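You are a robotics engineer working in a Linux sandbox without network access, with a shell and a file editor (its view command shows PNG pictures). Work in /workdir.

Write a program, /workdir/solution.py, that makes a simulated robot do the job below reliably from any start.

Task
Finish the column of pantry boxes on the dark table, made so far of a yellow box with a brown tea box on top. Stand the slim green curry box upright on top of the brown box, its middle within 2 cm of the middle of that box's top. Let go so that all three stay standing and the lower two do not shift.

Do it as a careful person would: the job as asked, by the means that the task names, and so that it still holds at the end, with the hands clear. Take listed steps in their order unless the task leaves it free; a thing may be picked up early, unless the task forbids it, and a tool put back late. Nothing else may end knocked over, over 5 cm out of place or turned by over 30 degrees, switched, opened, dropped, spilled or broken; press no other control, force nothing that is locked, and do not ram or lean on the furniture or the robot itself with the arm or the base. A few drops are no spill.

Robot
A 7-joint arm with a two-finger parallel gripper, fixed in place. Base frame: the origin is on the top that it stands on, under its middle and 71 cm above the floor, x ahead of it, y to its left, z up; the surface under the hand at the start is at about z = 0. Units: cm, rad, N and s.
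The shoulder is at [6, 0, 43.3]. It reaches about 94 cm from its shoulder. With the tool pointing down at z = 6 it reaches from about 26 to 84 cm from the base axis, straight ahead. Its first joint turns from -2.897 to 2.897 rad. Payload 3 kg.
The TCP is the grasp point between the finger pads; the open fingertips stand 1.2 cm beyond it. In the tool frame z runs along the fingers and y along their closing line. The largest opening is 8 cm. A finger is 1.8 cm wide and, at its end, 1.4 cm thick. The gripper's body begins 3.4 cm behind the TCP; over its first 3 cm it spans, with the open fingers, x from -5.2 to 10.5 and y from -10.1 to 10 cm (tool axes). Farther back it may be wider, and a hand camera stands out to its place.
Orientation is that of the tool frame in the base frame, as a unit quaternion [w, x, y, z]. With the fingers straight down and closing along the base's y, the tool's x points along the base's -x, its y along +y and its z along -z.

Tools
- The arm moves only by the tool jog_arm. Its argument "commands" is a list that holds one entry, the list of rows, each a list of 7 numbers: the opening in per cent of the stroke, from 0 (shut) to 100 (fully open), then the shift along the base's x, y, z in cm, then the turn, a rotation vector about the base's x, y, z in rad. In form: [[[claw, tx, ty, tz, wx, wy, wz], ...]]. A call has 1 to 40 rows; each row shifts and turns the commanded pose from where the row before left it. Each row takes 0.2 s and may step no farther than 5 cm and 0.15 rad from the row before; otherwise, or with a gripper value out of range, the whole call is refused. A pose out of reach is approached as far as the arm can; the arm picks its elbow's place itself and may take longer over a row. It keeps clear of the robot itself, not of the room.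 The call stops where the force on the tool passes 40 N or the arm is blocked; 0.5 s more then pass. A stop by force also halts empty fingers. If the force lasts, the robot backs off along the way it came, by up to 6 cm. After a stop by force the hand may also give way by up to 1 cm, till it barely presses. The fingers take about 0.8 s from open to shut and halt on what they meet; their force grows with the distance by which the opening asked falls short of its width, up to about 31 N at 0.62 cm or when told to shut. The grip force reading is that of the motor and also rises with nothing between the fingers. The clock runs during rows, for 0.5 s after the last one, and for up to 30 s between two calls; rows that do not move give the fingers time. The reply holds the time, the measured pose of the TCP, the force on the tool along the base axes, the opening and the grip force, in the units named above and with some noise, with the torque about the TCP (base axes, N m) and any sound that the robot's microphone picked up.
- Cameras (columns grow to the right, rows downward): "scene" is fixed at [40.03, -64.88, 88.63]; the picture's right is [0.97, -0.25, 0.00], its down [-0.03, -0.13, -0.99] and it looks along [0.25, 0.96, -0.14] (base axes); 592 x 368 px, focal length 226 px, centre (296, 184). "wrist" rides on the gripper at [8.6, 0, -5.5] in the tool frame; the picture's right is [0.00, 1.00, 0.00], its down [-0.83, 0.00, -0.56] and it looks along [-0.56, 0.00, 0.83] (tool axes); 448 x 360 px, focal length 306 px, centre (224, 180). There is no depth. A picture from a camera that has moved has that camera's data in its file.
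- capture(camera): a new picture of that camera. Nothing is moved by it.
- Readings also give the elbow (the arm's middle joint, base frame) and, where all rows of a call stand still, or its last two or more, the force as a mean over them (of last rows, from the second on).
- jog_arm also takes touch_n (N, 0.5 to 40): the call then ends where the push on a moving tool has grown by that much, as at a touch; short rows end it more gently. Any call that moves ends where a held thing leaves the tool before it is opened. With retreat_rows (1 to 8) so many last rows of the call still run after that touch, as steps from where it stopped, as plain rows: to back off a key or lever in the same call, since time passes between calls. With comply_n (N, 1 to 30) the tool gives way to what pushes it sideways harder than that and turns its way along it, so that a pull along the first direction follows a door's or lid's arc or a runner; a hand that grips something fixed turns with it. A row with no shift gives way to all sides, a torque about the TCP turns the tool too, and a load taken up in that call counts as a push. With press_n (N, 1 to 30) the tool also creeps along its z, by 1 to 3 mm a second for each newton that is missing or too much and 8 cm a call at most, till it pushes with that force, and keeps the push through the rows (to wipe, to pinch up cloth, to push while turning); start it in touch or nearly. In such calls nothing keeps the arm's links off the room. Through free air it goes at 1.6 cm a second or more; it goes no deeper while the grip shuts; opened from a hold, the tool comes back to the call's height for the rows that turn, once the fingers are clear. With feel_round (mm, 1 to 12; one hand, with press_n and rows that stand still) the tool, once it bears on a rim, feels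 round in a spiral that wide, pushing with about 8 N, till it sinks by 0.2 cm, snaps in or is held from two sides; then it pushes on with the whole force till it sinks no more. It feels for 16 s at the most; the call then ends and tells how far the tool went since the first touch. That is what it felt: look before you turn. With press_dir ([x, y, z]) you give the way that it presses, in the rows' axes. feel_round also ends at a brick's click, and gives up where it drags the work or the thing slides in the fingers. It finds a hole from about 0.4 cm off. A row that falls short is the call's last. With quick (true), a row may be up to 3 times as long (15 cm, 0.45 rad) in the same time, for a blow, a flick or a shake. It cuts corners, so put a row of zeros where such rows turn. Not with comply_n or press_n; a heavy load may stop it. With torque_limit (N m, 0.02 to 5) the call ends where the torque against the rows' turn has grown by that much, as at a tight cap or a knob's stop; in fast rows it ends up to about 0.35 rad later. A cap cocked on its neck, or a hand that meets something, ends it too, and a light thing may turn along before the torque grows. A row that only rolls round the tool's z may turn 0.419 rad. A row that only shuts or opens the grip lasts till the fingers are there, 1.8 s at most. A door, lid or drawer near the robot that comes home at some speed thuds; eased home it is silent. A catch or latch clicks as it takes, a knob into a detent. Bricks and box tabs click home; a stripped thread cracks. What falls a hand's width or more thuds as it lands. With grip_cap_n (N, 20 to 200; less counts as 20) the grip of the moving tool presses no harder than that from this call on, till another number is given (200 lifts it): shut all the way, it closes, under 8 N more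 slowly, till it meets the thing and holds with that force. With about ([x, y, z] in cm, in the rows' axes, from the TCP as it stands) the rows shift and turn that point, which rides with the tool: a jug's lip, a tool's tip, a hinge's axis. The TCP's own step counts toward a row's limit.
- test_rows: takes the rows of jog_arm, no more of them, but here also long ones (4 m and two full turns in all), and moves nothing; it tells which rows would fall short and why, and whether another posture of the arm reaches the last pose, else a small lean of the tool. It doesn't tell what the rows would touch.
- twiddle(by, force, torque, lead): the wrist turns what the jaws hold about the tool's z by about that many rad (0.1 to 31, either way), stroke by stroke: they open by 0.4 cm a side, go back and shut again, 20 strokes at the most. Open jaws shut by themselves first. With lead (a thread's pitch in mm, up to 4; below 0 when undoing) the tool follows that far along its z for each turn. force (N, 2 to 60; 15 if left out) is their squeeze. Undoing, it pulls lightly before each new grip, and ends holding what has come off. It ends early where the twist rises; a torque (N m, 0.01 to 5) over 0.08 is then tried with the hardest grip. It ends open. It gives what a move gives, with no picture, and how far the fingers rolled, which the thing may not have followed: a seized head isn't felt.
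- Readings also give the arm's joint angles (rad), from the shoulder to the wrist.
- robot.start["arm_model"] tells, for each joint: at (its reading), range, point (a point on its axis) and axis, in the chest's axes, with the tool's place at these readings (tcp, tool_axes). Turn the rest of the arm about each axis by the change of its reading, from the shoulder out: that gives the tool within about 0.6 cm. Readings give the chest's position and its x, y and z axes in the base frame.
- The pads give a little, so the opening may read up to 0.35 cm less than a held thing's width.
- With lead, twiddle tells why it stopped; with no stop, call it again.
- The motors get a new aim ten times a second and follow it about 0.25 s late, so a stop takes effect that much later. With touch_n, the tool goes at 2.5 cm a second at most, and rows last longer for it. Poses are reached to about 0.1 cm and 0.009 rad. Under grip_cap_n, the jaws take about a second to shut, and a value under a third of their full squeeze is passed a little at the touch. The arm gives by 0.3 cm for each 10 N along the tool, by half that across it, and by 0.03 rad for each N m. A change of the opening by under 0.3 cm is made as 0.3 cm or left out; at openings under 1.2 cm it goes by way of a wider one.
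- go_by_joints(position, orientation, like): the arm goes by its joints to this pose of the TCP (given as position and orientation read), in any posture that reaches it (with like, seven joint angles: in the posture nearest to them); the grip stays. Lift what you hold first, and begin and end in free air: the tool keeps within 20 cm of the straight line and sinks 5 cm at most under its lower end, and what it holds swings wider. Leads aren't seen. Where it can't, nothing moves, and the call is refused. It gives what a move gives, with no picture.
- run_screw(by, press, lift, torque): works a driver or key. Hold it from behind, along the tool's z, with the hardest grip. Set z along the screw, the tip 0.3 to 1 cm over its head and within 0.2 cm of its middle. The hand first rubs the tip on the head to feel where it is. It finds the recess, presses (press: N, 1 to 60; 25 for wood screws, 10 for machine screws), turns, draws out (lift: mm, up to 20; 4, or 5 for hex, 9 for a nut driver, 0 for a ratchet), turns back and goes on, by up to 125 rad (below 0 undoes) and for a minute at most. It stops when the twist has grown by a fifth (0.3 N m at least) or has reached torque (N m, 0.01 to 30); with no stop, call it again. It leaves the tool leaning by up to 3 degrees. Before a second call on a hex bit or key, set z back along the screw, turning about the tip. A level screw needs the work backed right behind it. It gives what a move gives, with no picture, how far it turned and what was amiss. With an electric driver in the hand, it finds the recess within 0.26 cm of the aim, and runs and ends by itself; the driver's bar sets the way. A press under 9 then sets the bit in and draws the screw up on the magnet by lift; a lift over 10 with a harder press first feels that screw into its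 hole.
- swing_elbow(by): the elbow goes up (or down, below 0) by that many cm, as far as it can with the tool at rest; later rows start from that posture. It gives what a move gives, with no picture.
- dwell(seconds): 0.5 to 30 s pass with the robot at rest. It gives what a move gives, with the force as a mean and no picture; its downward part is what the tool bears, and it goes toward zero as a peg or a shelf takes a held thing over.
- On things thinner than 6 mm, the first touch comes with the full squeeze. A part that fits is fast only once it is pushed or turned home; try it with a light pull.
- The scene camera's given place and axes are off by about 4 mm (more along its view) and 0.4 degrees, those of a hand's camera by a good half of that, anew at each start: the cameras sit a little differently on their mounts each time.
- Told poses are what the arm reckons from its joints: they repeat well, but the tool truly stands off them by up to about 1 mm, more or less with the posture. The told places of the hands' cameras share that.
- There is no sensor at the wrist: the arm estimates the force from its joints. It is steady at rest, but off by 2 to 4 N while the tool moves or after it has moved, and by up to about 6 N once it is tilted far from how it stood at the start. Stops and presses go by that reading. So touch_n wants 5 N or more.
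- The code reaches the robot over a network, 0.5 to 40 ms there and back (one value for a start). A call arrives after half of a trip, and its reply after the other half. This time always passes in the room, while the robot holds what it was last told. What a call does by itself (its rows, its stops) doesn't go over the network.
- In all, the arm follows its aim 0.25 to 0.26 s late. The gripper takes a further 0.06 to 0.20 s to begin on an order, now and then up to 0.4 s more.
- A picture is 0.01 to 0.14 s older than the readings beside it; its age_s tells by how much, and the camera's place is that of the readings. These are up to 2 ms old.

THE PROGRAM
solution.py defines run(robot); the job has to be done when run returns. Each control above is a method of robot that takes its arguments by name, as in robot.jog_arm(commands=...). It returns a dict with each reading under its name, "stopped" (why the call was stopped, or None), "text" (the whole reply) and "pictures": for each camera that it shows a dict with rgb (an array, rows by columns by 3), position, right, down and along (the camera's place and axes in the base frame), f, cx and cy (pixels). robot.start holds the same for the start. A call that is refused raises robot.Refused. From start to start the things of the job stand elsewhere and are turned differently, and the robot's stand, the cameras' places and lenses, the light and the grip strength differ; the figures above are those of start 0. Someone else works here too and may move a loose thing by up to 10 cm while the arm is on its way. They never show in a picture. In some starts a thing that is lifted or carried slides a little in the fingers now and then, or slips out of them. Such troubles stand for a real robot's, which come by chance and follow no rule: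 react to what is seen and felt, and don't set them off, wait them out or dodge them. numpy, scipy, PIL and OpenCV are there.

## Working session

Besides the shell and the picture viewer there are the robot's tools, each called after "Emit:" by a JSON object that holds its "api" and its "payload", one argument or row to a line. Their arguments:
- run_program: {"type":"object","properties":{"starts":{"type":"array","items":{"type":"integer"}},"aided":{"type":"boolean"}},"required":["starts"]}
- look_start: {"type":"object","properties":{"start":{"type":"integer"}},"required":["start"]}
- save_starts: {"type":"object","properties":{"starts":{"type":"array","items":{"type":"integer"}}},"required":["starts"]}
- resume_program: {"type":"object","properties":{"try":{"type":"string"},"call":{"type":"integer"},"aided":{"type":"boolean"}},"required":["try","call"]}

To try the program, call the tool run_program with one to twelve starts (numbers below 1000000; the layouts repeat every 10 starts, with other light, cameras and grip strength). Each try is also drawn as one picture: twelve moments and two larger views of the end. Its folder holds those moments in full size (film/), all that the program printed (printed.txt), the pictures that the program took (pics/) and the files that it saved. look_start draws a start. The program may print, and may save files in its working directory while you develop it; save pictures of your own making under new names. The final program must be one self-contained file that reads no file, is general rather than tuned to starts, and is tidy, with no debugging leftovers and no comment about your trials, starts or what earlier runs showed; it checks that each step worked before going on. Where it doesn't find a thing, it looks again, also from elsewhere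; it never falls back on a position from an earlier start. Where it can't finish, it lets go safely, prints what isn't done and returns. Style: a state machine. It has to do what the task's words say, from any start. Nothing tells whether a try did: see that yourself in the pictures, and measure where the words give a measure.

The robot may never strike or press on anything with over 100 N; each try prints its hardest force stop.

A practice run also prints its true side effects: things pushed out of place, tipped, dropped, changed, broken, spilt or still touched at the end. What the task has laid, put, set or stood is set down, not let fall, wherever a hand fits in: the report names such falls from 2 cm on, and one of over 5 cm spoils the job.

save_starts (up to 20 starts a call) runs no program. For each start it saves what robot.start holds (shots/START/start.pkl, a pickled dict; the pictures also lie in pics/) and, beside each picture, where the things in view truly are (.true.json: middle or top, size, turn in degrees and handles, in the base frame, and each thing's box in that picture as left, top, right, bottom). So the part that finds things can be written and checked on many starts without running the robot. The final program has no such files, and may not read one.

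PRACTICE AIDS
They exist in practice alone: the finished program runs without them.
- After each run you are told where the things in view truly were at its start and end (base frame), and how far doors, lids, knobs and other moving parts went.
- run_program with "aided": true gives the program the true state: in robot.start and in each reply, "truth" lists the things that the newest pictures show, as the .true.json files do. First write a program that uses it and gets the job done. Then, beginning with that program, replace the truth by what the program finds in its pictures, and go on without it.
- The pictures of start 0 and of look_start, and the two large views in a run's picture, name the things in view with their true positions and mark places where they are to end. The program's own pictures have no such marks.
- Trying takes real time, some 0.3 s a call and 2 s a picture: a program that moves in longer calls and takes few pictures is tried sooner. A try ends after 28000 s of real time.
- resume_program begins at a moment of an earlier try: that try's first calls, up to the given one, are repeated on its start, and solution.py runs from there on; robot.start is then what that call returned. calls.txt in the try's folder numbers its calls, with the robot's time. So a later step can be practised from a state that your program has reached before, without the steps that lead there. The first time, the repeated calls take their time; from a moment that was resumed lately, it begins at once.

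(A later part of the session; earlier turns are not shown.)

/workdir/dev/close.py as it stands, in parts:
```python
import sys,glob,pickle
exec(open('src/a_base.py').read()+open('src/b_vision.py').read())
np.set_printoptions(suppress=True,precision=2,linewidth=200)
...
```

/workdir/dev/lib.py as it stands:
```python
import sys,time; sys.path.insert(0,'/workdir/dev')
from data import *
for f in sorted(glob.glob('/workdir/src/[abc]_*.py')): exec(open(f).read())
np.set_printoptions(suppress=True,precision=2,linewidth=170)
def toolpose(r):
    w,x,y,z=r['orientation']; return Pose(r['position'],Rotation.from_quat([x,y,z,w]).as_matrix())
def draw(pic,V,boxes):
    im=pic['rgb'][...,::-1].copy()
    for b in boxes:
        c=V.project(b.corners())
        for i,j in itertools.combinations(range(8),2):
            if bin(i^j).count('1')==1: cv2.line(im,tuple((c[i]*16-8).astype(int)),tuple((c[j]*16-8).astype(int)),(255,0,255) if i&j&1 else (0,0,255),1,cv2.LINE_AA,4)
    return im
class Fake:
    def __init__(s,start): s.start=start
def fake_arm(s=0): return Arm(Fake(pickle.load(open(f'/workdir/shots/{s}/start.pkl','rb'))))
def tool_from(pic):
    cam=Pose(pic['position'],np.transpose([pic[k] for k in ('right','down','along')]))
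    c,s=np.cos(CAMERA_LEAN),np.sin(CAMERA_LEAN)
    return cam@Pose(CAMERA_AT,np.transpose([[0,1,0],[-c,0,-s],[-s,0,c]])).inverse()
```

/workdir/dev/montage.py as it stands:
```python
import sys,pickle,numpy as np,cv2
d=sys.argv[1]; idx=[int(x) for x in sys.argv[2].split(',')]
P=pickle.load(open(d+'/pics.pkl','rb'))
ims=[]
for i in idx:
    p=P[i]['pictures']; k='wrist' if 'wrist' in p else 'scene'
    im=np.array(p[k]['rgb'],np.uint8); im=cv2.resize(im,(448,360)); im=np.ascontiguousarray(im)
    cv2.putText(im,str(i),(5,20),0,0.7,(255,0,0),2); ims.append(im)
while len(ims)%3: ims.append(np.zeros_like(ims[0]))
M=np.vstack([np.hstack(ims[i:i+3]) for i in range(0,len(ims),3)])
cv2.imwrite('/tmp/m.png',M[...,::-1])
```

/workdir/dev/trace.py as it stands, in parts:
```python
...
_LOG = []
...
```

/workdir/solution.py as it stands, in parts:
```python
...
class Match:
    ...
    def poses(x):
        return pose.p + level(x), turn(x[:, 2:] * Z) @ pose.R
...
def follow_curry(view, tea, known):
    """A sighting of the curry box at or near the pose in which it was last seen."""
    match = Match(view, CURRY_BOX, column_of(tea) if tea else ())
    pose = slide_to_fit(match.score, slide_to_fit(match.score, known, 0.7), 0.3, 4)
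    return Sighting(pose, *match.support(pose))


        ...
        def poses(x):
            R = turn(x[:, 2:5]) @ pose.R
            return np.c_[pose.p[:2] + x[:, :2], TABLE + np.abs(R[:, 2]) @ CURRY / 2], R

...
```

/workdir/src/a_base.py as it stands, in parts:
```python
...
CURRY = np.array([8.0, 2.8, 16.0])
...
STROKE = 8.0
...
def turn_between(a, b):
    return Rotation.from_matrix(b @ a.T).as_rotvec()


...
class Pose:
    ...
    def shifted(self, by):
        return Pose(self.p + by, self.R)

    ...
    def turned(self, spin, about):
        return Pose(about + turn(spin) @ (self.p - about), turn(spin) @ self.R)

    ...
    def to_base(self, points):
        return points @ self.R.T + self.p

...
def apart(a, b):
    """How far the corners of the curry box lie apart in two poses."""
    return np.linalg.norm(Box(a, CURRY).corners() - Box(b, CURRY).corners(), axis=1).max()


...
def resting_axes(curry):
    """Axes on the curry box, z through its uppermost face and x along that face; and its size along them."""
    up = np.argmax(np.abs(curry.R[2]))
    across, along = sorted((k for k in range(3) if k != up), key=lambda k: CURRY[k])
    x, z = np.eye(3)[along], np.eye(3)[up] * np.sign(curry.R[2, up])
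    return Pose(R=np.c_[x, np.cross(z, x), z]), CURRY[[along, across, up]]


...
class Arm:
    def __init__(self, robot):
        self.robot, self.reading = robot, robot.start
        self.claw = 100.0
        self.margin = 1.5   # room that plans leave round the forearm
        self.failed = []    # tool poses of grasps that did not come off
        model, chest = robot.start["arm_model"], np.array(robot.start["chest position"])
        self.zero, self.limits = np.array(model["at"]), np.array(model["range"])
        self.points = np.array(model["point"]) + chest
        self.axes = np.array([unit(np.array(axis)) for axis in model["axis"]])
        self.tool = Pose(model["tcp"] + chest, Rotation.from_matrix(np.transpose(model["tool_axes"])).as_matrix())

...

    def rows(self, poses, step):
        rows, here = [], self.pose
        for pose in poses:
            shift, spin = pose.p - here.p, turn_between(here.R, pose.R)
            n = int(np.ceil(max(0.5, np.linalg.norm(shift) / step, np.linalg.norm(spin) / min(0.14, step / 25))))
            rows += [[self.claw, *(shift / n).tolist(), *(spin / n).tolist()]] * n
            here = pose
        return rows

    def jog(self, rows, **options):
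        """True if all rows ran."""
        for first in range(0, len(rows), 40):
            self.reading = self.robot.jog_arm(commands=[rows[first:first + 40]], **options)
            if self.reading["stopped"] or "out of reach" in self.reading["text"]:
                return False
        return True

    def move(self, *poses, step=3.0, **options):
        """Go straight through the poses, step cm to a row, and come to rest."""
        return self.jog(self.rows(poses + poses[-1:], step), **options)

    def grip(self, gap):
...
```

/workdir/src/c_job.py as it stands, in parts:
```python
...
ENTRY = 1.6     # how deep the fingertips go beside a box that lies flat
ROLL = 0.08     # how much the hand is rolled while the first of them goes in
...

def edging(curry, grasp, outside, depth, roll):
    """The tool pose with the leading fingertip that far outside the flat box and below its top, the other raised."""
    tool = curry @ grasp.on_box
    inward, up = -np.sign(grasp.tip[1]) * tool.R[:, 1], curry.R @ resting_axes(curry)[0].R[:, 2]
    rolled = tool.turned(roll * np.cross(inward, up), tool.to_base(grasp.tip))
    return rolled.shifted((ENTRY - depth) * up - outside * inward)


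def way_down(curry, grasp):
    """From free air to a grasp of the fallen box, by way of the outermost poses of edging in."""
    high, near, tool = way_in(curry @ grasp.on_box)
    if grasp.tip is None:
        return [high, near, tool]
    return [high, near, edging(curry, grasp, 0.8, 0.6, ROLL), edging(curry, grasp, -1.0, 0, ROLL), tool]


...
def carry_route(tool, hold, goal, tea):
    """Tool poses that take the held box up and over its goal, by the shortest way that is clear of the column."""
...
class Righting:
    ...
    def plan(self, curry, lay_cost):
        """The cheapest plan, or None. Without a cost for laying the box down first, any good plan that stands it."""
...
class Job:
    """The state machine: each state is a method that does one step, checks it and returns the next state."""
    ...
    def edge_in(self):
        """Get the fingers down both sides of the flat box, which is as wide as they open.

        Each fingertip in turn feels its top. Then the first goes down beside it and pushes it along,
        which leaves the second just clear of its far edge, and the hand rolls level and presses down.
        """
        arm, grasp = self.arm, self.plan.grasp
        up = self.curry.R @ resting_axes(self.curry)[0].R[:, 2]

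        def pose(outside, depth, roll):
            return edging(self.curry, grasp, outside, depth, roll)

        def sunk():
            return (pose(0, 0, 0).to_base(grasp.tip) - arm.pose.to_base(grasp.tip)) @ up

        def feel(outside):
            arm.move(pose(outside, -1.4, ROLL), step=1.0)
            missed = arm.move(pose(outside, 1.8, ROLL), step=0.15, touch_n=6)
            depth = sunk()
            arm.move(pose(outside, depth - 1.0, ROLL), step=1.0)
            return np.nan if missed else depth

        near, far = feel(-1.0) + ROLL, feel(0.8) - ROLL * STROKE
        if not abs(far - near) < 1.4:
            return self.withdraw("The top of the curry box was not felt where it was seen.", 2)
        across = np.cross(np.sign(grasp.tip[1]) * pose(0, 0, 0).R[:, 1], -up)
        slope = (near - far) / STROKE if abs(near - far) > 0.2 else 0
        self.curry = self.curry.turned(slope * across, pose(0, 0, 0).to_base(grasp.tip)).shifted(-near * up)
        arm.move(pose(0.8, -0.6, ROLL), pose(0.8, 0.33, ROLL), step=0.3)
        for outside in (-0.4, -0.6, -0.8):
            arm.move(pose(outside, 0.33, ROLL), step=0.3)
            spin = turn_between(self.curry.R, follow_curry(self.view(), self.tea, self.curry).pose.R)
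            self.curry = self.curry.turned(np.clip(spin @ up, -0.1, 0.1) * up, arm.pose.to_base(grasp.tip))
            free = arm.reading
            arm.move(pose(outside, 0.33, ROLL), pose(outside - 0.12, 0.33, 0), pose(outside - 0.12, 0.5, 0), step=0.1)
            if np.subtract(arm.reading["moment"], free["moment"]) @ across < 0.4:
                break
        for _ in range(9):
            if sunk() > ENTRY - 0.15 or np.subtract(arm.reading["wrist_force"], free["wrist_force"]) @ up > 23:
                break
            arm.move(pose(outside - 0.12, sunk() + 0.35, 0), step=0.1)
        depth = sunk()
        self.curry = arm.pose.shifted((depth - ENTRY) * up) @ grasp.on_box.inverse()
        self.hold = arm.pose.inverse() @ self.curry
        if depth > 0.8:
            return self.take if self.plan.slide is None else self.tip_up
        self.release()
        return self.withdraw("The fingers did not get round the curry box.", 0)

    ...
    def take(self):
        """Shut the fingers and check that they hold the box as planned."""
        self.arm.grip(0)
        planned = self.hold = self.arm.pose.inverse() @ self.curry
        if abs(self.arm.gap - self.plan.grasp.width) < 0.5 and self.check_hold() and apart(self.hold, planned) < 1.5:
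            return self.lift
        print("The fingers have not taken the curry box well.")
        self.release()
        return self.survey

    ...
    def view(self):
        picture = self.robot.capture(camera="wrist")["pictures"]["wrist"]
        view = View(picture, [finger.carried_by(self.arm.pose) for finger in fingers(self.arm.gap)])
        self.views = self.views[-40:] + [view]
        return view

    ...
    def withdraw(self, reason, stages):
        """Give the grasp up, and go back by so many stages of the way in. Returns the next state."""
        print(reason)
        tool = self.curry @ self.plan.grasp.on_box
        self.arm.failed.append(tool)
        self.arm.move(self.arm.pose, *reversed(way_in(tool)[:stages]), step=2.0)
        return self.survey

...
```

```bash
cd /workdir; grep -v "^  pic.*scene\|find_column" runs/062_start36/trace.txt | cut -c1-190 | head -150
```

```text
survey t=236.2 tcp=[25.21 29.49 49.74] gap=8.0 j=[ 0.73 -0.66 -0.15  2.66  0.86  1.35  1.19]
   find_curry [21.6  36.26  1.4 ] rot[85. 35. 35.] c0.78 e0.41 v0.45
  pic 1 wrist ['[22.1, 35.6, 1.4] yaw-135.0 tilt90']
   find_curry [21.72 36.1   1.4 ] rot[85. 36. 36.] c0.78 e0.77 v1.00
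inspect t=245.2 tcp=[34.43 43.39 53.11] gap=8.0 j=[ 1.07 -0.22 -0.    2.1  -0.29  1.13 -1.96]
  pic 2 wrist ['[22.1, 35.6, 1.4] yaw-135.0 tilt90']
  pic 3 wrist ['[22.1, 35.6, 1.4] yaw-135.0 tilt90']
   find_fallen [21.87 35.8   1.78] top[ 0.7  -0.71  0.04] front[-0.04  0.02  1.  ]
approach t=256.7 tcp=[27.66 32.5  48.99] gap=8.0 j=[ 1.04 -0.52  0.06  2.44 -0.27  1.25 -1.41]
   PLAN (([ 0.  ,  1.29, -0.18]), ([ 0.  , -0.87, -0.5 ]), ([0.9, 4. , 1.2]), 'goal', ([22. , 36. ,  1.4]), ([ 0.7 , -0.71,  0.  ]), ([0., 0., 1.]), 9.0, None, ([ 0.94, -0.43,  0.  ,  2.75, 
  pic 4 wrist ['[22.1, 35.6, 1.4] yaw-135.0 tilt90']
  pic 5 wrist ['[22.1, 35.6, 1.4] yaw-135.0 tilt90']
   follow_curry [22.04 35.23  1.78] rot[82. 38. 41.] c0.57 e0.27 v0.81
survey t=285.3 tcp=[23.43 34.03 36.01] gap=8.0 j=[ 0.95 -0.43 -0.01  2.75  0.64  0.83 -1.85]
   find_curry [21.59 36.35  1.4 ] rot[85. 34. 34.] c0.74 e0.41 v0.45
  pic 7 wrist ['[22.1, 35.6, 1.4] yaw-135.0 tilt90']
   find_curry [21.72 36.11  1.4 ] rot[85. 36. 36.] c0.78 e0.77 v1.00
inspect t=289.6 tcp=[34.57 43.23 53.07] gap=8.0 j=[ 1.01 -0.23  0.05  2.11 -0.27  1.12 -1.98]
  pic 8 wrist ['[22.1, 35.6, 1.4] yaw-135.0 tilt90']
  pic 9 wrist ['[22.1, 35.6, 1.4] yaw-135.0 tilt90']
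   find_fallen [21.84 35.82  1.81] top[ 0.7  -0.71  0.04] front[-0.04  0.02  1.  ]
approach t=301.5 tcp=[27.68 32.49 49.02] gap=8.0 j=[ 1.04 -0.52  0.06  2.44 -0.27  1.25 -1.42]
   PLAN (([ 0.  ,  1.29, -0.18]), ([ 0.  , -0.87, -0.5 ]), ([-0.9, -4. ,  1.2]), 'goal', ([28. , 34. ,  1.4]), ([ 0.7 , -0.71,  0.  ]), ([0., 0., 1.]), 9.0, None, ([ 0.94, -0.43,  0.01,  2.7
  pic 10 wrist ['[22.1, 35.6, 1.4] yaw-135.0 tilt90']
   follow_curry [21.66 35.81  1.81] rot[83. 33. 36.] c0.77 e0.73 v1.00
  pic 11 wrist ['[22.1, 35.6, 1.4] yaw-135.0 tilt90']
   follow_curry [21.79 36.1   1.81] rot[83. 34. 36.] c0.34 e0.37 v0.97
edge_in t=329.0 tcp=[23.23 34.17  7.99] gap=8.0 j=[0.99 0.49 0.08 2.52 1.63 0.41 0.25]
   STOP [22.19 36.92  4.77] F=[-0.8, 1.8, 3.8] stopped in row 12: the force on the tool changed by as much as was asked; the commanded pose now lies on the row's line, as far along as the to
   STOP [20.98 35.68  3.87] F=[0.2, 3.0, 4.6] stopped in row 19: the force on the tool changed by as much as was asked; the commanded pose now lies on the row's line, as far along as the too
    jog [20.81 35.67  4.38] y[70.39 70.38  9.6 ] F=[0.8, 2.1, 2.5] M=[-0.38, 0.05, -0.05] g=8.0
    jog [21.79 36.49  4.36] y[69.68 71.09  9.55] F=[-0.2, 1.7, 2.1] M=[-0.43, -0.11, -0.2] g=8.0
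  pic 12 wrist ['[22.6, 36.0, 1.4] yaw-136.0 tilt90']
   follow_curry [22.16 36.59  1.47] rot[83. 33. 36.] c0.37 e0.31 v0.69
    jog [22.   36.68  4.04] y[71.54 69.84  1.9 ] F=[-1.4, 2.8, 3.3] M=[-0.54, -0.15, -0.12] g=8.0
    jog [22.01 36.65  3.75] y[71.5 69.9  1.3] F=[0.5, 5.8, 6.8] M=[-0.54, -0.05, -0.03] g=8.0
    jog [21.98 36.61  3.4 ] y[71.08 70.33  1.03] F=[0.7, 5.2, 7.0] M=[-0.62, -0.09, -0.03] g=8.0
    jog [21.97 36.6   3.24] y[70.98 70.42  1.6 ] F=[-2.2, 3.2, 12.7] M=[-0.66, -0.1, 0.0] g=8.0
    jog [22.   36.62  3.04] y[71.06 70.34  1.72] F=[-2.1, 3.0, 18.3] M=[-0.65, 0.09, -0.01] g=8.0
    jog [22.03 36.6   2.78] y[70.99 70.41  1.33] F=[-0.8, 4.6, 20.3] M=[-0.49, 0.0, -0.03] g=8.0
take t=358.5 tcp=[22.03 36.6   2.78] gap=8.0 j=[1.   0.69 0.12 2.37 1.76 0.38 0.13]
  pic 13 wrist ['[22.7, 36.0, 1.4] yaw-135.0 tilt90']
   find_held [-0.9  -0.03  0.79] rot[-101. -101.   42.] c0.61 e0.29 v0.44
release t=359.6 tcp=[22.04 36.6   2.74] gap=7.98 j=[1.   0.69 0.12 2.37 1.76 0.39 0.13]
twist_off t=361.4 tcp=[22.02 36.59  2.74] gap=8.0 j=[1.   0.69 0.12 2.37 1.76 0.38 0.13]
    jog [21.92 36.49  2.55] y[71.09 70.32  1.11] F=[-0.4, 2.3, 2.4] M=[-0.59, 0.18, -0.02] g=8.0
  pic 14 wrist ['[22.5, 36.0, 1.4] yaw-135.0 tilt90']
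   find_held [-0.67 -0.03  0.62] rot[-101. -101.   42.] c0.61 e0.28 v0.43
    jog [21.97 36.54  2.94] y[71.02 70.39  1.02] F=[-0.5, 3.1, 1.2] M=[-0.51, 0.01, -0.12] g=8.0
  pic 15 wrist ['[22.4, 36.2, 1.4] yaw-135.0 tilt90']
   find_held [-0.63 -0.01  1.05] rot[-101. -101.   42.] c0.59 e0.32 v0.46
    jog [21.92 36.56  3.31] y[70.89 70.52  1.07] F=[-0.6, 2.2, 1.0] M=[-0.4, -0.22, -0.08] g=8.0
  pic 16 wrist ['[22.2, 36.4, 1.5] yaw-135.0 tilt90']
   find_held [-0.94 -0.01  1.9 ] rot[-97. -97.  46.] c0.57 e0.31 v0.58
    jog [21.94 36.52  3.73] y[71.11 70.3   1.21] F=[-0.3, 4.0, -0.2] M=[-0.57, -0.09, -0.06] g=8.0
  pic 17 wrist ['[21.8, 36.8, 1.4] yaw-136.0 tilt90']
   find_held [-0.6  -0.01  2.57] rot[-97. -97.  46.] c0.56 e0.36 v0.64
    jog [21.98 36.51  4.18] y[70.91 70.5   1.17] F=[0.2, 2.7, 2.4] M=[-0.53, 0.02, 0.01] g=8.0
  pic 18 wrist ['[21.7, 36.9, 1.4] yaw-135.0 tilt90']
   find_held [-0.84 -0.03  3.58] rot[-94. -93.  50.] c0.59 e0.42 v0.75
    jog [21.96 36.52  4.58] y[71.1  70.31  1.14] F=[-1.2, 2.4, 0.7] M=[-0.39, -0.08, -0.1] g=8.0
  pic 19 wrist ['[21.6, 37.1, 1.4] yaw-135.0 tilt90']
   find_held [-0.99  0.09  4.04] rot[-94. -93.  50.] c0.58 e0.43 v0.78
survey t=396.5 tcp=[23.71 34.67 35.99] gap=8.0 j=[ 0.93 -0.41  0.02  2.73  0.66  0.84  1.28]
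   find_curry [21.   37.76  1.4 ] rot[85. 35. 35.] c0.69 e0.48 v0.55
  pic 21 wrist ['[21.6, 37.1, 1.4] yaw-135.0 tilt90']
   find_curry [21.28 37.57  1.4 ] rot[85. 35. 35.] c0.78 e0.77 v1.00
inspect t=404.4 tcp=[34.28 44.01 53.11] gap=8.0 j=[ 1.06 -0.21  0.02  2.09 -0.28  1.13 -1.96]
  pic 22 wrist ['[21.6, 37.1, 1.4] yaw-135.0 tilt90']
  pic 23 wrist ['[21.6, 37.1, 1.4] yaw-135.0 tilt90']
   find_fallen [21.42 37.28  1.72] top[ 0.7  -0.71  0.03] front[-0.03  0.02  1.  ]
approach t=415.4 tcp=[27.26 34.02 49.01] gap=8.0 j=[ 1.07 -0.48  0.06  2.42 -0.28  1.24 -1.41]
   PLAN (([0.  , 1.29, 3.22]), ([ 0.  , -0.87, -0.5 ]), ([0.9, 4. , 1.2]), 'goal', ([20. , 36. ,  1.4]), ([ 0.7 , -0.71,  0.  ]), ([0., 0., 1.]), 9.0, None, ([ 0.88, -0.41,  0.  ,  2.73,  0.
  pic 24 wrist ['[21.6, 37.1, 1.4] yaw-135.0 tilt90']
  pic 25 wrist ['[21.6, 37.1, 1.4] yaw-135.0 tilt90']
   follow_curry [21.99 37.04  1.72] rot[84. 33. 35.] c0.57 e0.42 v1.00
edge_in t=434.6 tcp=[25.43 33.1   7.95] gap=8.0 j=[ 0.95  0.5   0.05  2.52  1.54  0.45 -2.87]
   STOP [24.78 35.39  4.78] F=[0.3, 2.6, 2.4] stopped in row 15: the force on the tool changed by as much as was asked; the commanded pose now lies on the row's line, as far along as the too
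   STOP [23.58 34.06  3.89] F=[0.7, 1.9, 4.9] stopped in row 21: the force on the tool changed by as much as was asked; the commanded pose now lies on the row's line, as far along as the too
    jog [23.46 34.13  4.39] y[-71.54 -69.35  -8.53] F=[1.0, 3.4, 1.4] M=[-0.5, 0.09, 0.07] g=8.0
    jog [24.31 34.95  4.39] y[-71.56 -69.23  -9.31] F=[-1.0, 1.9, 3.7] M=[-0.52, -0.12, -0.03] g=8.0
  pic 26 wrist ['[21.9, 37.5, 1.4] yaw-133.0 tilt90']
   follow_curry [22.16 37.72  1.36] rot[83. 35. 37.] c0.59 e0.43 v0.98
    jog [24.44 35.3   3.81] y[-68.47 -72.88  -0.51] F=[-0.7, 2.6, 2.5] M=[-0.39, -0.13, 0.01] g=8.0
    jog [24.43 35.27  3.63] y[-69.34 -72.04  -1.67] F=[0.6, 2.6, 6.0] M=[-0.24, -0.12, 0.11] g=8.0
    jog [24.45 35.22  3.33] y[-68.74 -72.63  -0.58] F=[-0.4, 3.4, 8.1] M=[-0.39, -0.09, 0.19] g=8.0
    jog [24.48 35.23  3.19] y[-69.02 -72.36  -0.63] F=[-1.6, 3.6, 14.4] M=[-0.57, -0.13, 0.32] g=8.0
    jog [24.46 35.23  2.98] y[-68.93 -72.44  -1.2 ] F=[-0.5, 3.4, 18.2] M=[-0.57, -0.02, 0.3] g=8.0
    jog [24.48 35.25  2.63] y[-68.85 -72.52  -0.42] F=[0.3, 2.6, 19.0] M=[-0.48, 0.16, 0.34] g=8.0
take t=465.9 tcp=[24.48 35.25  2.63] gap=8.0 j=[ 0.96  0.69  0.08  2.37  1.63  0.43 -2.98]
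  pic 27 wrist ['[22.0, 37.6, 1.4] yaw-133.0 tilt90']
   find_held [-2.64 -0.07  3.3 ] rot[-91.  91. -52.] c0.80 e0.48 v0.97
lift t=467.0 tcp=[24.48 35.22  2.58] gap=7.98 j=[ 0.96  0.69  0.08  2.37  1.64  0.43 -2.98]
  pic 28 wrist ['[21.7, 37.2, 3.8] yaw-134.0 tilt90']
   find_held [-2.58 -0.08  3.28] rot[-91.  91. -52.] c0.81 e0.51 v0.97
turn_over t=469.0 tcp=[24.1  34.8   5.03] gap=7.98 j=[ 0.96  0.6   0.09  2.44  1.62  0.42 -2.94]
  pic 29 wrist ['[20.2, 35.6, 6.4] yaw-135.0 tilt92']
   find_held [-2.66 -0.07  3.29] rot[-91.  91. -52.] c0.79 e0.48 v0.97
  pic 30 wrist ['[20.3, 35.7, 3.0] yaw-135.0 tilt92']
   find_held [-2.62 -0.1   3.3 ] rot[-91.  91. -52.] c0.78 e0.50 v0.97
   STOP [22.67 33.14  2.75] F=[0.6, 3.2, -0.7] stopped in row 13: the force on the tool changed by as much as was asked; the commanded pose now lies on the row's line, as far along as the to
  pic 31 wrist ['[20.3, 35.6, 1.7] yaw-135.0 tilt92']
   find_held [-2.75 -0.08  3.11] rot[-90.  89. -54.] c0.77 e0.57 v0.96
release t=480.3 tcp=[22.67 33.14  2.75] gap=7.98 j=[ 1.02  0.66  0.02  2.44  1.76  0.5  -3.06]
twist_off t=481.9 tcp=[22.67 33.16  2.72] gap=8.0 j=[ 1.02  0.67  0.02  2.44  1.76  0.5  -3.06]
    jog [22.75 33.14  3.17] y[-71.53 -69.88   0.2 ] F=[-1.3, 2.7, 0.8] M=[-0.54, -0.22, -0.25] g=8.0
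  pic 32 wrist ['[20.1, 36.0, 1.4] yaw-136.0 tilt90']
   find_held [-2.78 -0.08  3.93] rot[-91.  91. -52.] c0.73 e0.57 v0.97
    jog [22.74 33.11  3.53] y[-71.36 -70.06   0.09] F=[-0.4, 3.1, 1.0] M=[-0.54, 0.0, 0.05] g=8.0
  pic 33 wrist ['[19.6, 36.4, 1.4] yaw-136.0 tilt90']
   find_held [-3.18 -0.09  4.61] rot[-91.  91. -52.] c0.67 e0.55 v0.98
    jog [22.75 33.12  3.93] y[-71.39 -70.02  -0.09] F=[-0.3, 2.3, 1.6] M=[-0.36, -0.12, -0.07] g=8.0
  pic 34 wrist ['[19.0, 37.0, 1.4] yaw-136.0 tilt90']
   find_held [-3.69 -0.08  5.33] rot[-91.  91. -52.] c0.59 e0.55 v0.99
    jog [22.72 33.11  4.39] y[-71.19 -70.23   0.26] F=[-1.3, 3.0, 0.9] M=[-0.51, -0.2, -0.22] g=8.0
  pic 35 wrist ['[18.6, 37.3, 1.4] yaw-135.0 tilt90']
   find_held [-3.9  -0.07  5.98] rot[-91.  91. -52.] c0.58 e0.59 v1.00
    jog [22.72 33.14  4.76] y[-71.09 -70.33   0.11] F=[1.0, 3.3, 2.4] M=[-0.51, -0.04, -0.06] g=8.0
  pic 36 wrist ['[18.6, 37.3, 1.4] yaw-135.0 tilt90']
   find_held [-3.73 -0.03  6.34] rot[-91.  91. -52.] c0.57 e0.58 v1.00
survey t=512.9 tcp=[24.69 31.17 36.03] gap=8.0 j=[ 0.91 -0.47 -0.08  2.78  0.64  0.91 -1.93]
   find_curry [18.07 38.06  1.4 ] rot[85. 34. 34.] c0.52 e0.44 v0.64
  pic 38 wrist ['[18.6, 37.3, 1.4] yaw-135.0 tilt90']
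   find_curry [18.23 37.8   1.4 ] rot[85. 35. 35.] c0.78 e0.76 v1.00
inspect t=517.1 tcp=[32.78 44.11 53.1 ] gap=8.0 j=[ 1.08 -0.23  0.03  2.11 -0.28  1.14 -1.94]
  pic 39 wrist ['[18.6, 37.3, 1.4] yaw-135.0 tilt90']
  pic 40 wrist ['[18.6, 37.3, 1.4] yaw-135.0 tilt90']
   find_fallen [18.41 37.48  1.4 ] top[ 0.71 -0.71  0.  ] front[-0.  0.  1.]
approach t=528.0 tcp=[24.5  34.77 49.  ] gap=8.0 j=[ 1.14 -0.5   0.07  2.43 -0.27  1.25 -1.41]
   PLAN (([0.  , 1.29, 6.62]), ([ 0.  , -0.87, -0.5 ]), ([0.9, 4. , 1.2]), 'goal', ([21.66, 34.22,  8.  ]), ([0., 0., 1.]), ([-0.71,  0.71,  0.  ]), None, 14, ([ 0.83, -0.47, -0.01,  2.77,  
  pic 41 wrist ['[18.6, 37.3, 1.4] yaw-135.0 tilt90']
  pic 42 wrist ['[18.6, 37.3, 1.4] yaw-135.0 tilt90']
   follow_curry [18.39 37.32  1.4 ] rot[85. 35. 35.] c0.64 e0.53 v1.00
edge_in t=555.1 tcp=[24.98 30.88  7.37] gap=8.0 j=[ 0.9   0.5   0.05  2.55  1.56  0.49 -2.96]
   STOP [23.73 33.22  4.62] F=[0.4, 1.8, 3.9] stopped in row 12: the force on the tool changed by as much as was asked; the commanded pose now lies on the row's line, as far along as the too
   STOP [22.45 31.97  3.98] F=[1.5, 3.6, 2.5] stopped in row 16: the force on the tool changed by as much as was asked; the commanded pose now lies on the row's line, as far along as the too
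    jog [22.42 31.98  4.29] y[-70.35 -70.61  -8.01] F=[-1.5, 3.5, 1.7] M=[-0.55, -0.15, -0.02] g=8.0
    jog [23.26 32.78  4.23] y[-70.35 -70.61  -8.01] F=[0.7, 2.3, 2.3] M=[-0.51, -0.01, -0.08] g=8.0
  pic 43 wrist ['[18.7, 37.4, 1.4] yaw-134.0 tilt90']
   follow_curry [18.7  37.58  1.37] rot[85. 36. 36.] c0.50 e0.42 v1.00
    jog [23.46 33.15  4.25] y[-68.21 -73.12  -0.86] F=[-2.6, -0.8, 12.7] M=[-0.01, -0.35, 0.05] g=7.98
    jog [23.37 33.09  3.98] y[-68.71 -72.25  -7.63] F=[0.4, 1.4, 7.0] M=[-0.24, -0.25, -0.11] g=8.0
  pic 44 wrist ['[18.9, 37.6, 1.4] yaw-133.0 tilt90']
   follow_curry [18.8  37.65  1.37] rot[84. 38. 38.] c0.53 e0.44 v0.99
    jog [23.53 33.35  4.16] y[-66.18 -74.94  -2.17] F=[-2.2, 2.2, 18.9] M=[-0.03, -0.54, -0.01] g=7.98
    jog [23.56 33.4   4.18] y[-66.31 -74.84  -1.35] F=[-1.5, 1.7, 28.2] M=[0.39, -0.88, -0.03] g=7.98
    jog [23.66 33.45  4.18] y[-66.41 -74.71  -2.69] F=[0.7, 2.9, 6.6] M=[-0.55, -0.1, 0.02] g=7.98
   STOP [23.66 33.45  4.18] F=[0.7, 2.9, 6.6] stopped in row 6: the force on the tool passed its limit at 41 N (the readings are from after the stop); the commanded pose is now the measured 
    jog [23.66 33.46  4.2 ] y[-66.36 -74.79  -1.6 ] F=[2.9, 3.2, 17.0] M=[0.02, -0.51, -0.02] g=8.0
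    jog [23.62 33.46  4.16] y[-66.78 -74.4   -2.02] F=[3.5, 5.7, 29.0] M=[0.28, -0.93, -0.1] g=8.0
```

```bash
cd /workdir; grep -v "^  pic.*scene\|find_column" runs/062_start36/trace.txt | cut -c1-150 | sed -n 151,230p; python dev/montage.py runs/062_start36 1,2,3,43,44,13
```

```text
    jog [23.62 33.43  4.16] y[-66.37 -74.78  -1.67] F=[7.1, 4.8, 39.7] M=[0.72, -1.17, -0.16] g=8.0
release t=595.6 tcp=[23.62 33.43  4.16] gap=8.0 j=[ 0.94  0.62  0.08  2.45  1.63  0.47 -3.04]
twist_off t=596.5 tcp=[23.61 33.42  4.17] gap=8.0 j=[ 0.94  0.62  0.08  2.45  1.63  0.47 -3.04]
    jog [23.58 33.53  4.34] y[-66.42 -74.75  -1.18] F=[1.0, 4.2, 3.3] M=[-0.63, 0.17, -0.08] g=7.98
   STOP [23.58 33.53  4.34] F=[1.0, 4.2, 3.3] stopped in row 3: the force on the tool passed its limit at 44 N (the readings are from after the stop);
  pic 45 wrist ['[19.3, 37.5, 1.4] yaw-132.0 tilt90']
   find_held [-4.22  0.01  5.75] rot[-89.  89. -54.] c0.59 e0.57 v1.00
    jog [23.52 33.48  4.57] y[-66.34 -74.82  -0.75] F=[0.0, 3.5, 2.2] M=[-0.55, -0.06, -0.02] g=8.0
  pic 46 wrist ['[19.4, 37.5, 1.4] yaw-133.0 tilt90']
   find_held [-3.99 -0.17  5.87] rot[-89.  89. -54.] c0.61 e0.56 v1.00
    jog [23.48 33.47  4.98] y[-66.34 -74.82  -0.75] F=[0.6, 2.5, 1.9] M=[-0.38, -0.02, 0.05] g=8.0
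  pic 47 wrist ['[19.4, 37.5, 1.4] yaw-133.0 tilt90']
   find_held [-3.81 -0.21  6.27] rot[-89.  89. -54.] c0.61 e0.55 v1.00
survey t=614.0 tcp=[25.35 31.66 35.97] gap=8.0 j=[ 0.87 -0.43 -0.03  2.74  0.59  0.93 -1.95]
   find_curry [18.95 38.27  1.4 ] rot[85. 36. 36.] c0.60 e0.47 v0.63
  pic 49 wrist ['[19.4, 37.5, 1.4] yaw-133.0 tilt90']
   find_curry [18.99 38.01  1.4 ] rot[84. 38. 38.] c0.78 e0.77 v1.00
inspect t=618.2 tcp=[33.18 44.24 53.13] gap=8.0 j=[ 1.1  -0.21  0.01  2.1  -0.29  1.15 -1.93]
  pic 50 wrist ['[19.4, 37.5, 1.4] yaw-133.0 tilt90']
  pic 51 wrist ['[19.4, 37.5, 1.4] yaw-133.0 tilt90']
   find_fallen [19.17 37.74  1.69] top[ 0.74 -0.68  0.03] front[-0.03  0.02  1.  ]
approach t=629.6 tcp=[25.22 34.9  49.  ] gap=8.0 j=[ 1.12 -0.49  0.06  2.42 -0.28  1.24 -1.41]
   PLAN (([0.  , 1.29, 3.22]), ([ 0.  , -0.87, -0.5 ]), ([-0.9, -4. ,  1.2]), 'goal', ([20. , 36. ,  1.4]), ([ 0.74, -0.68,  0.  ]), ([0., 0., 1.]), 9
  pic 52 wrist ['[19.4, 37.5, 1.4] yaw-133.0 tilt90']
   follow_curry [19.04 37.62  1.69] rot[83. 36. 38.] c0.78 e0.73 v1.00
  pic 53 wrist ['[19.4, 37.5, 1.4] yaw-133.0 tilt90']
   follow_curry [19.12 37.91  1.69] rot[83. 36. 38.] c0.50 e0.37 v0.81
edge_in t=657.1 tcp=[23.17 33.58  7.88] gap=8.0 j=[0.99 0.49 0.07 2.53 1.58 0.44 0.24]
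   STOP [21.95 36.49  4.69] F=[-1.7, 2.7, 2.2] stopped in row 14: the force on the tool changed by as much as was asked; the commanded pose now lies o
   STOP [20.79 35.14  3.95] F=[-0.7, 3.5, 0.9] stopped in row 19: the force on the tool changed by as much as was asked; the commanded pose now lies o
    jog [20.84 35.1   4.33] y[67.3  73.4   9.15] F=[1.0, 2.1, 2.9] M=[-0.53, 0.01, 0.04] g=8.0
    jog [21.61 35.94  4.34] y[67.32 73.5   8.1 ] F=[0.3, 2.2, 2.9] M=[-0.59, 0.01, 0.02] g=8.0
  pic 54 wrist ['[19.7, 37.9, 1.4] yaw-131.0 tilt90']
   follow_curry [19.23 38.37  1.32] rot[82. 38. 39.] c0.50 e0.36 v0.78
    jog [21.69 36.26  3.87] y[65.01 75.97  0.94] F=[-1.4, 3.8, 6.1] M=[-0.56, -0.29, 0.04] g=8.0
    jog [21.73 36.21  3.55] y[65.   75.99  0.87] F=[-2.3, 3.6, 8.7] M=[-0.65, -0.17, 0.02] g=8.0
    jog [21.72 36.27  3.22] y[64.86 76.11  0.41] F=[-0.1, 3.0, 9.5] M=[-0.69, -0.2, 0.16] g=8.0
    jog [21.74 36.25  2.97] y[64.75 76.21  0.57] F=[-0.3, 4.7, 13.2] M=[-0.76, -0.07, 0.14] g=8.0
    jog [21.74 36.23  2.71] y[64.86 76.11  0.9 ] F=[-0.1, 4.4, 17.2] M=[-0.75, -0.06, 0.13] g=8.0
take t=686.5 tcp=[21.74 36.23  2.71] gap=8.0 j=[0.99 0.68 0.11 2.38 1.66 0.41 0.13]
  pic 55 wrist ['[19.8, 38.0, 1.4] yaw-130.0 tilt90']
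   find_held [ 2.12 -0.01  3.22] rot[-89. -89.  54.] c0.60 e0.39 v0.69
lift t=687.9 tcp=[21.74 36.23  2.69] gap=7.98 j=[0.99 0.69 0.11 2.38 1.66 0.41 0.13]
  pic 56 wrist ['[19.3, 37.6, 4.0] yaw-130.0 tilt90']
   find_held [ 2.08 -0.02  3.21] rot[-89. -89.  54.] c0.62 e0.38 v0.70
turn_over t=689.8 tcp=[21.29 35.88  5.31] gap=7.98 j=[0.99 0.59 0.12 2.45 1.62 0.41 0.19]
  pic 57 wrist ['[20.6, 35.5, 6.1] yaw-133.0 tilt85']
   find_held [ 1.81 -0.03  3.5 ] rot[-93. -93.  51.] c0.63 e0.39 v0.72
  pic 58 wrist ['[20.6, 35.5, 3.2] yaw-133.0 tilt90']
   find_held [ 1.84 -0.02  3.48] rot[-93. -93.  51.] c0.53 e0.39 v0.72
   STOP [22.53 33.78  2.84] F=[0.0, 3.8, 0.1] stopped in row 16: the force on the tool changed by as much as was asked; the commanded pose now lies on
  pic 59 wrist ['[20.6, 35.6, 1.4] yaw-133.0 tilt90']
   find_held [ 1.83 -0.03  3.53] rot[-93. -93.  51.] c0.51 e0.40 v0.72
release t=702.0 tcp=[22.53 33.78  2.84] gap=7.98 j=[0.96 0.67 0.05 2.43 1.69 0.53 0.07]
twist_off t=703.4 tcp=[22.54 33.77  2.82] gap=8.0 j=[0.96 0.67 0.05 2.43 1.69 0.53 0.07]
    jog [22.5  33.73  3.22] y[67.7  73.6  -0.23] F=[-0.6, 3.8, 2.8] M=[-0.46, -0.14, 0.13] g=8.0
  pic 60 wrist ['[20.2, 35.9, 1.4] yaw-133.0 tilt90']
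   find_held [ 2.01 -0.    4.06] rot[-93. -93.  51.] c0.57 e0.39 v0.75
    jog [22.58 33.66  3.64] y[67.61 73.68  0.  ] F=[-0.1, 3.9, 1.1] M=[-0.53, 0.03, 0.1] g=8.0
  pic 61 wrist ['[19.5, 36.5, 1.4] yaw-133.0 tilt90']
   find_held [ 2.69 -0.03  5.  ] rot[-93. -93.  51.] c0.53 e0.42 v0.77
    jog [22.52 33.71  4.04] y[67.53 73.75 -0.09] F=[2.6, 3.8, 2.3] M=[-0.52, 0.0, 0.06] g=8.0
  pic 62 wrist ['[18.8, 37.2, 1.4] yaw-132.0 tilt90']
   find_held [ 3.14 -0.01  5.81] rot[-94. -94.  49.] c0.55 e0.40 v0.79
    jog [22.51 33.71  4.46] y[67.55 73.73 -0.25] F=[-0.2, 4.2, 2.2] M=[-0.67, -0.13, 0.0] g=8.0
  pic 63 wrist ['[18.5, 37.4, 1.4] yaw-132.0 tilt90']
   find_held [ 3.16 -0.04  6.33] rot[-94. -94.  49.] c0.56 e0.42 v0.79
    jog [22.47 33.71  4.83] y[67.65 73.65  0.18] F=[0.5, 2.4, 2.0] M=[-0.43, -0.06, -0.08] g=8.0
  pic 64 wrist ['[18.6, 37.4, 1.4] yaw-132.0 tilt90']
   find_held [ 2.93 -0.04  6.57] rot[-94. -94.  49.] c0.55 e0.42 v0.80
survey t=735.2 tcp=[24.71 31.63 36.01] gap=8.0 j=[ 0.88 -0.44 -0.06  2.75  0.69  0.95  1.12]
   find_curry [18.09 38.1   1.4 ] rot[84. 37. 37.] c0.55 e0.45 v0.65
  pic 66 wrist ['[18.6, 37.4, 1.4] yaw-132.0 tilt90']
   find_curry [18.18 37.85  1.4 ] rot[84. 38. 38.] c0.78 e0.76 v1.00
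inspect t=743.1 tcp=[32.79 44.21 53.09] gap=8.0 j=[ 1.14 -0.22 -0.03  2.1  -0.29  1.14 -1.92]
  pic 67 wrist ['[18.6, 37.4, 1.4] yaw-132.0 tilt90']
  pic 68 wrist ['[18.6, 37.4, 1.4] yaw-132.0 tilt90']
   find_fallen [18.35 37.78  1.4 ] top[ 0.73 -0.68 -0.  ] front[ 0. -0.  1.]
approach t=754.1 tcp=[24.4  34.84 48.97] gap=8.0 j=[ 1.14 -0.5   0.07  2.43 -0.27  1.25 -1.41]
   PLAN (([0.  , 1.29, 6.62]), ([ 0.  , -0.87, -0.5 ]), ([-0.9, -4. ,  1.2]), 'goal', ([21.71, 34.64,  8.  ]), ([ 0., -0.,  1.]), ([-0.73,  0.68,  0. 
```

View /tmp/m.png

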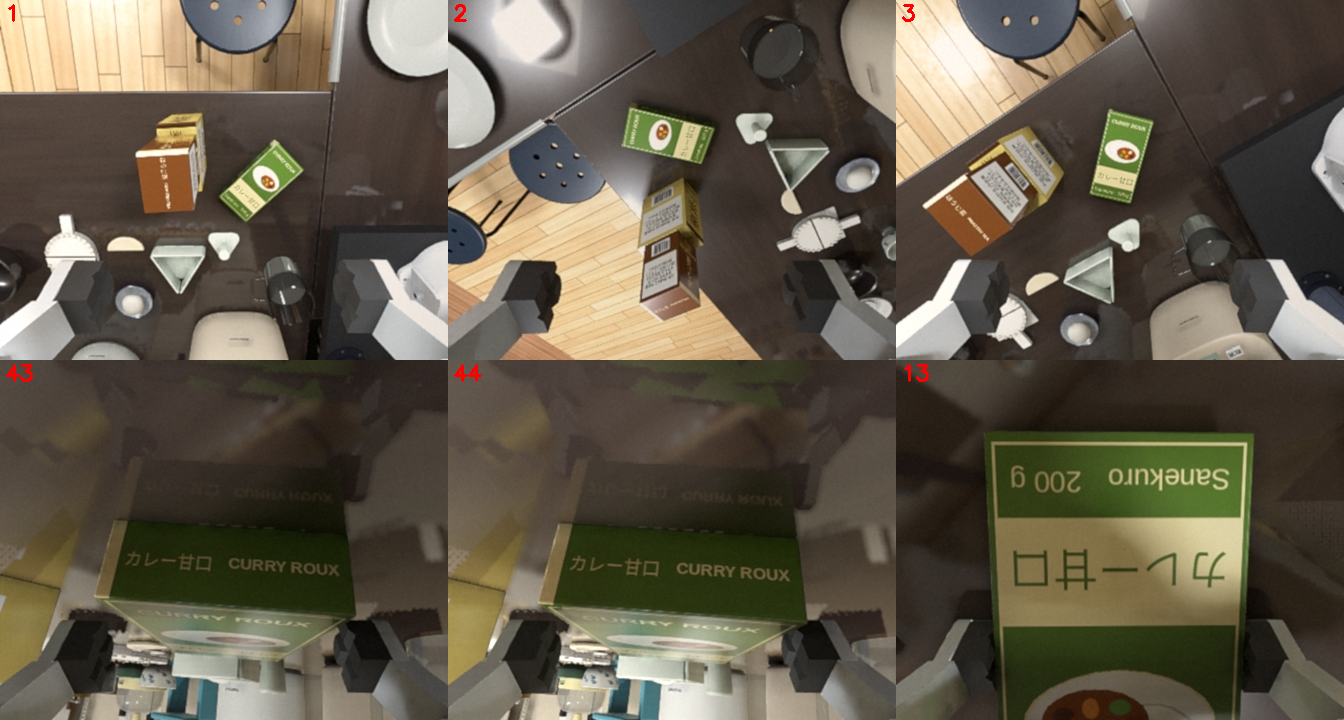

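```bash
cd /workdir; cat dev/fallen.py; for d in runs/0[3-6]*; do [ -f $d/trace.txt ] && grep -q find_fallen $d/trace.txt && echo $d $(grep -B1 find_fallen $d/trace.txt | head -2 | cut -c1-90); done
```

```text
import sys,pickle,glob,time
sys.path.insert(0,'/workdir/dev')
from lib import *
np.set_printoptions(suppress=True,precision=2,linewidth=170)
def tool_of(x):
    w,a,b,c=x['orientation']; return Pose(x['position'],Rotation.from_quat([a,b,c,w]).as_matrix())
def view_of(x): return View(x['pictures']['wrist'],[f.carried_by(tool_from(x['pictures']['wrist'])) for f in fingers(8)])
def overlay(x,poses):
    v=view_of(x); im=cv2.resize(np.ascontiguousarray(x['pictures']['wrist']['rgb']),None,fx=2,fy=2,interpolation=cv2.INTER_CUBIC)
    for pose,col in poses:
        c=Box(pose,CURRY).corners(); uv=(v.project(c)*2).round().astype(int)
        for i in range(8):
            for k in (1,2,4):
                if not i&k: cv2.line(im,tuple(map(int,uv[i])),tuple(map(int,uv[i|k])),col,1,cv2.LINE_AA)
    m=(v.project(poses[0][0].p)*2).astype(int); im=np.pad(im,((200,200),(200,200),(0,0)))
    return im[m[1]+20:m[1]+380,m[0]+20:m[0]+380]
if __name__=='__main__':
  rows=[]
  for d in sys.argv[1:]:
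    P=[x for x in pickle.load(open(d+'/pics.pkl','rb')) if 'wrist' in x['pictures']][-3:]
    V=[view_of(x) for x in P]; tea=find_column(V[0]).pose; rough=find_curry(V[0],tea).pose
    t=time.time(); p=find_fallen(V,tea,rough)
    T=[t_ for t_ in P[-1]['truth'] if t_['name'].startswith('curry')][0]
    zs=Box(p,CURRY).corners()[:,2]
    print(d,p.p-T['centre'],p.R[2],zs.min().round(2),zs.max().round(2),T['foot_top_z'],T['tilt'],round(time.time()-t,1))
    rows.append(np.hstack([overlay(x,[(p,(255,0,0))]) for x in P]))
  cv2.imwrite('/tmp/f.png',np.vstack(rows)[...,::-1])
runs/035_start218 pic 4 wrist ['[29.9, 66.5, 1.4] yaw-180.0 tilt90'] find_fallen [30. 66.67 1.4 ] top[0. 1. 0.] front[ 0. 0. -1.]
runs/042_start36 pic 6 wrist ['[20.7, 45.9, 1.4] yaw-171.0 tilt90'] find_fallen [20.84 46.32 1.68] top[ 0.15 -0.99 0.08] front[-0. 0.08 1. ]
runs/043_start220 pic 4 wrist ['[26.4, 65.1, 4.0] yaw-2.0 tilt90'] find_fallen [26.42 64.87 4. ] top[ 1. -0.03 0. ] front[0.03 1. 0. ]
runs/044_start221 pic 4 wrist ['[15.5, 58.7, 4.0] yaw-5.0 tilt90'] find_fallen [15.48 58.78 4. ] top[-1. 0.08 0. ] front[0.08 1. 0. ]
runs/045_start211 pic 4 wrist ['[9.1, 65.0, 2.0] yaw-97.0 tilt86'] find_fallen [ 9.12 65. 3.17] top[-0.99 0.13 0.07] front[-0.07 -0.07 -0.99]
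runs/046_start221 pic 4 wrist ['[9.8, 69.7, 2.7] yaw-118.0 tilt83'] find_fallen [ 9.89 69.7 2.86] top[-0.89 0.45 0.08] front[-0.04 0.1 -0.99]
runs/059_start36 pic 6 wrist ['[20.7, 45.9, 1.4] yaw-171.0 tilt90'] find_fallen [20.7 46.11 1.4 ] top[ 0.16 -0.99 0. ] front[-0. 0. 1.]
runs/061_start36 pic 4 wrist ['[22.1, 35.6, 1.4] yaw-135.0 tilt90'] find_fallen [21.86 35.8 1.8 ] top[ 0.7 -0.71 0.04] front[-0.04 0.02 1. ]
runs/062_start36 pic 3 wrist ['[22.1, 35.6, 1.4] yaw-135.0 tilt90'] find_fallen [21.87 35.8 1.78] top[ 0.7 -0.71 0.04] front[-0.04 0.02 1. ]
```

```bash
cd /workdir; python - <<'E'
p='src/a_base.py'; s=open(p).read()
s=s.replace('''    def rows(self, poses, step):
        rows, here = [], self.pose
''','''    def rows(self, here, poses, step):
        rows = []
''')
s=s.replace('''    def move(self, *poses, step=3.0, **options):
        """Go straight through the poses, step cm to a row, and come to rest."""
        return self.jog(self.rows(poses + poses[-1:], step), **options)
''','''    def move(self, *poses, step=3.0, pressing=False, **options):
        """Go straight through the poses, step cm to a row, and come to rest. True if nothing stopped it.

        A tool that is pressing on something falls short of its aim, so its way is reckoned from that aim.
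        """
        arrived = self.jog(self.rows(self.aim if pressing else self.pose, poses + poses[-1:], step), **options)
        self.aim = poses[-1] if arrived else self.pose
        return arrived
''')
s=s.replace('''        self.claw = 100.0
''','''        self.claw, self.aim = 100.0, self.pose
''')
open(p,'w').write(s)

p='src/c_job.py'; s=open(p).read()
old=s[s.index('        across = np.cross(np.sign(grasp.tip[1])'):s.index('        depth = sunk()\n        self.curry = arm.pose.shifted((depth')]
new='''        slope = (near - far) / STROKE if abs(near - far) > 0.2 else 0
        self.curry = self.curry.turned(slope * across, pose(0, 0, 0).to_base(grasp.tip)).shifted(-near * up)
        arm.move(pose(0.8, -0.6, ROLL), pose(0.8, 0.33, ROLL), step=0.3)
        self.curry = shoved(self.curry, grasp, 0.4)
        for _ in range(3):
            arm.move(pose(0, 0.33, ROLL), step=0.3, pressing=True)
            spin = turn_between(self.curry.R, follow_curry(self.view(), self.tea, self.curry).pose.R)
            self.curry = self.curry.turned(np.clip(spin @ up, -0.05, 0.05) * up, pose(0, 0, 0).to_base(grasp.tip))
            free, start, self.curry = arm.reading, pose(0, 0.33, ROLL), shoved(self.curry, grasp, 0.55)
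            arm.move(start, pose(0, 0.33, 0), pose(0, 0.5, 0), step=0.1, pressing=True)
            if np.subtract(arm.reading["moment"], free["moment"]) @ across < 0.4:
                break
        else:
            return self.withdraw("A finger keeps landing on top of the curry box.", 2)
        for depth in np.arange(0.85, 2.6, 0.3):
            if sunk() > ENTRY - 0.15 or np.subtract(arm.reading["wrist_force"], free["wrist_force"]) @ up > 23:
                break
            if not arm.move(pose(0, depth, 0), step=0.1, pressing=True):
                break
'''
s=s.replace(old,new)
s=s.replace('''        up = self.curry.R @ resting_axes(self.curry)[0].R[:, 2]

        def pose(outside''','''        up, inward = edging_axes(self.curry, grasp)
        across = np.cross(inward, up)

        def pose(outside''')
old=s[s.index('def edging(curry'):s.index('def way_down')]
new='''def edging_axes(curry, grasp):
    """The way up from the flat box, and the way across it from the leading fingertip."""
    return curry.R @ resting_axes(curry)[0].R[:, 2], -np.sign(grasp.tip[1]) * curry.R @ grasp.on_box.R[:, 1]


def edging(curry, grasp, outside, depth, roll):
    """The tool pose with the leading fingertip that far outside the flat box and below its top, the other raised."""
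    tool, (up, inward) = curry @ grasp.on_box, edging_axes(curry, grasp)
    rolled = tool.turned(roll * np.cross(inward, up), tool.to_base(grasp.tip))
    return rolled.shifted((ENTRY - depth) * up - outside * inward)


def shoved(curry, grasp, by):
    """Where the flat box goes when the leading fingertip pushes it that far: off its middle, it turns too."""
    tip, (up, inward) = (curry @ grasp.on_box).to_base(grasp.tip), edging_axes(curry, grasp)
    lever = np.cross(tip - curry.p, inward) @ up
    return curry.turned(by * lever / (lever ** 2 + (CURRY[0] ** 2 + CURRY[2] ** 2) / 4) * up, tip).shifted(by * inward)


'''
s=s.replace(old,new)
s=s.replace("and apart(self.hold, planned) < 1.5:","and apart(self.hold, planned) < (3 if self.plan.rise else 1.5):")
open(p,'w').write(s)
E
cat > dev/drop.py <<'E'


_carry = Job.carry
def _dropping(self):
    if self.visits["carry"] > 1 or self.visits["back_off"]:
        return _carry(self)
    arm = self.arm
    rng = np.random.default_rng(int(abs(self.curry.p[0] * 1e4 + self.tea.p[1] * 1e3)))
    rows = arm.rows(arm.pose, carry_route(arm.pose, self.hold, self.plan.goal, self.tea), 2.0)
    k = int(rng.integers(1, len(rows) - 1))
    _LOG.append(f"   DROP at row {k} of {len(rows)}")
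    arm.jog(rows[:k] + [[50.0, *r[1:]] for r in rows[k:k + 2]] + [[50.0, 0, 0, 0, 0, 0, 0]] * 3)
    raise Dropped
_dropping.__name__ = "carry"
Job.carry = _dropping
E
cat > dev/stop.py <<'E'
_approach = Job.approach
def _stopping(self):
    if self.visits["inspect"]: return None
    return _approach(self)
_stopping.__name__ = "approach"
Job.approach = _stopping
E
cat src/[abc]_*.py dev/trace.py dev/drop.py dev/stop.py > solution.py; python -c "import solution"
```

```text
(no output)
```

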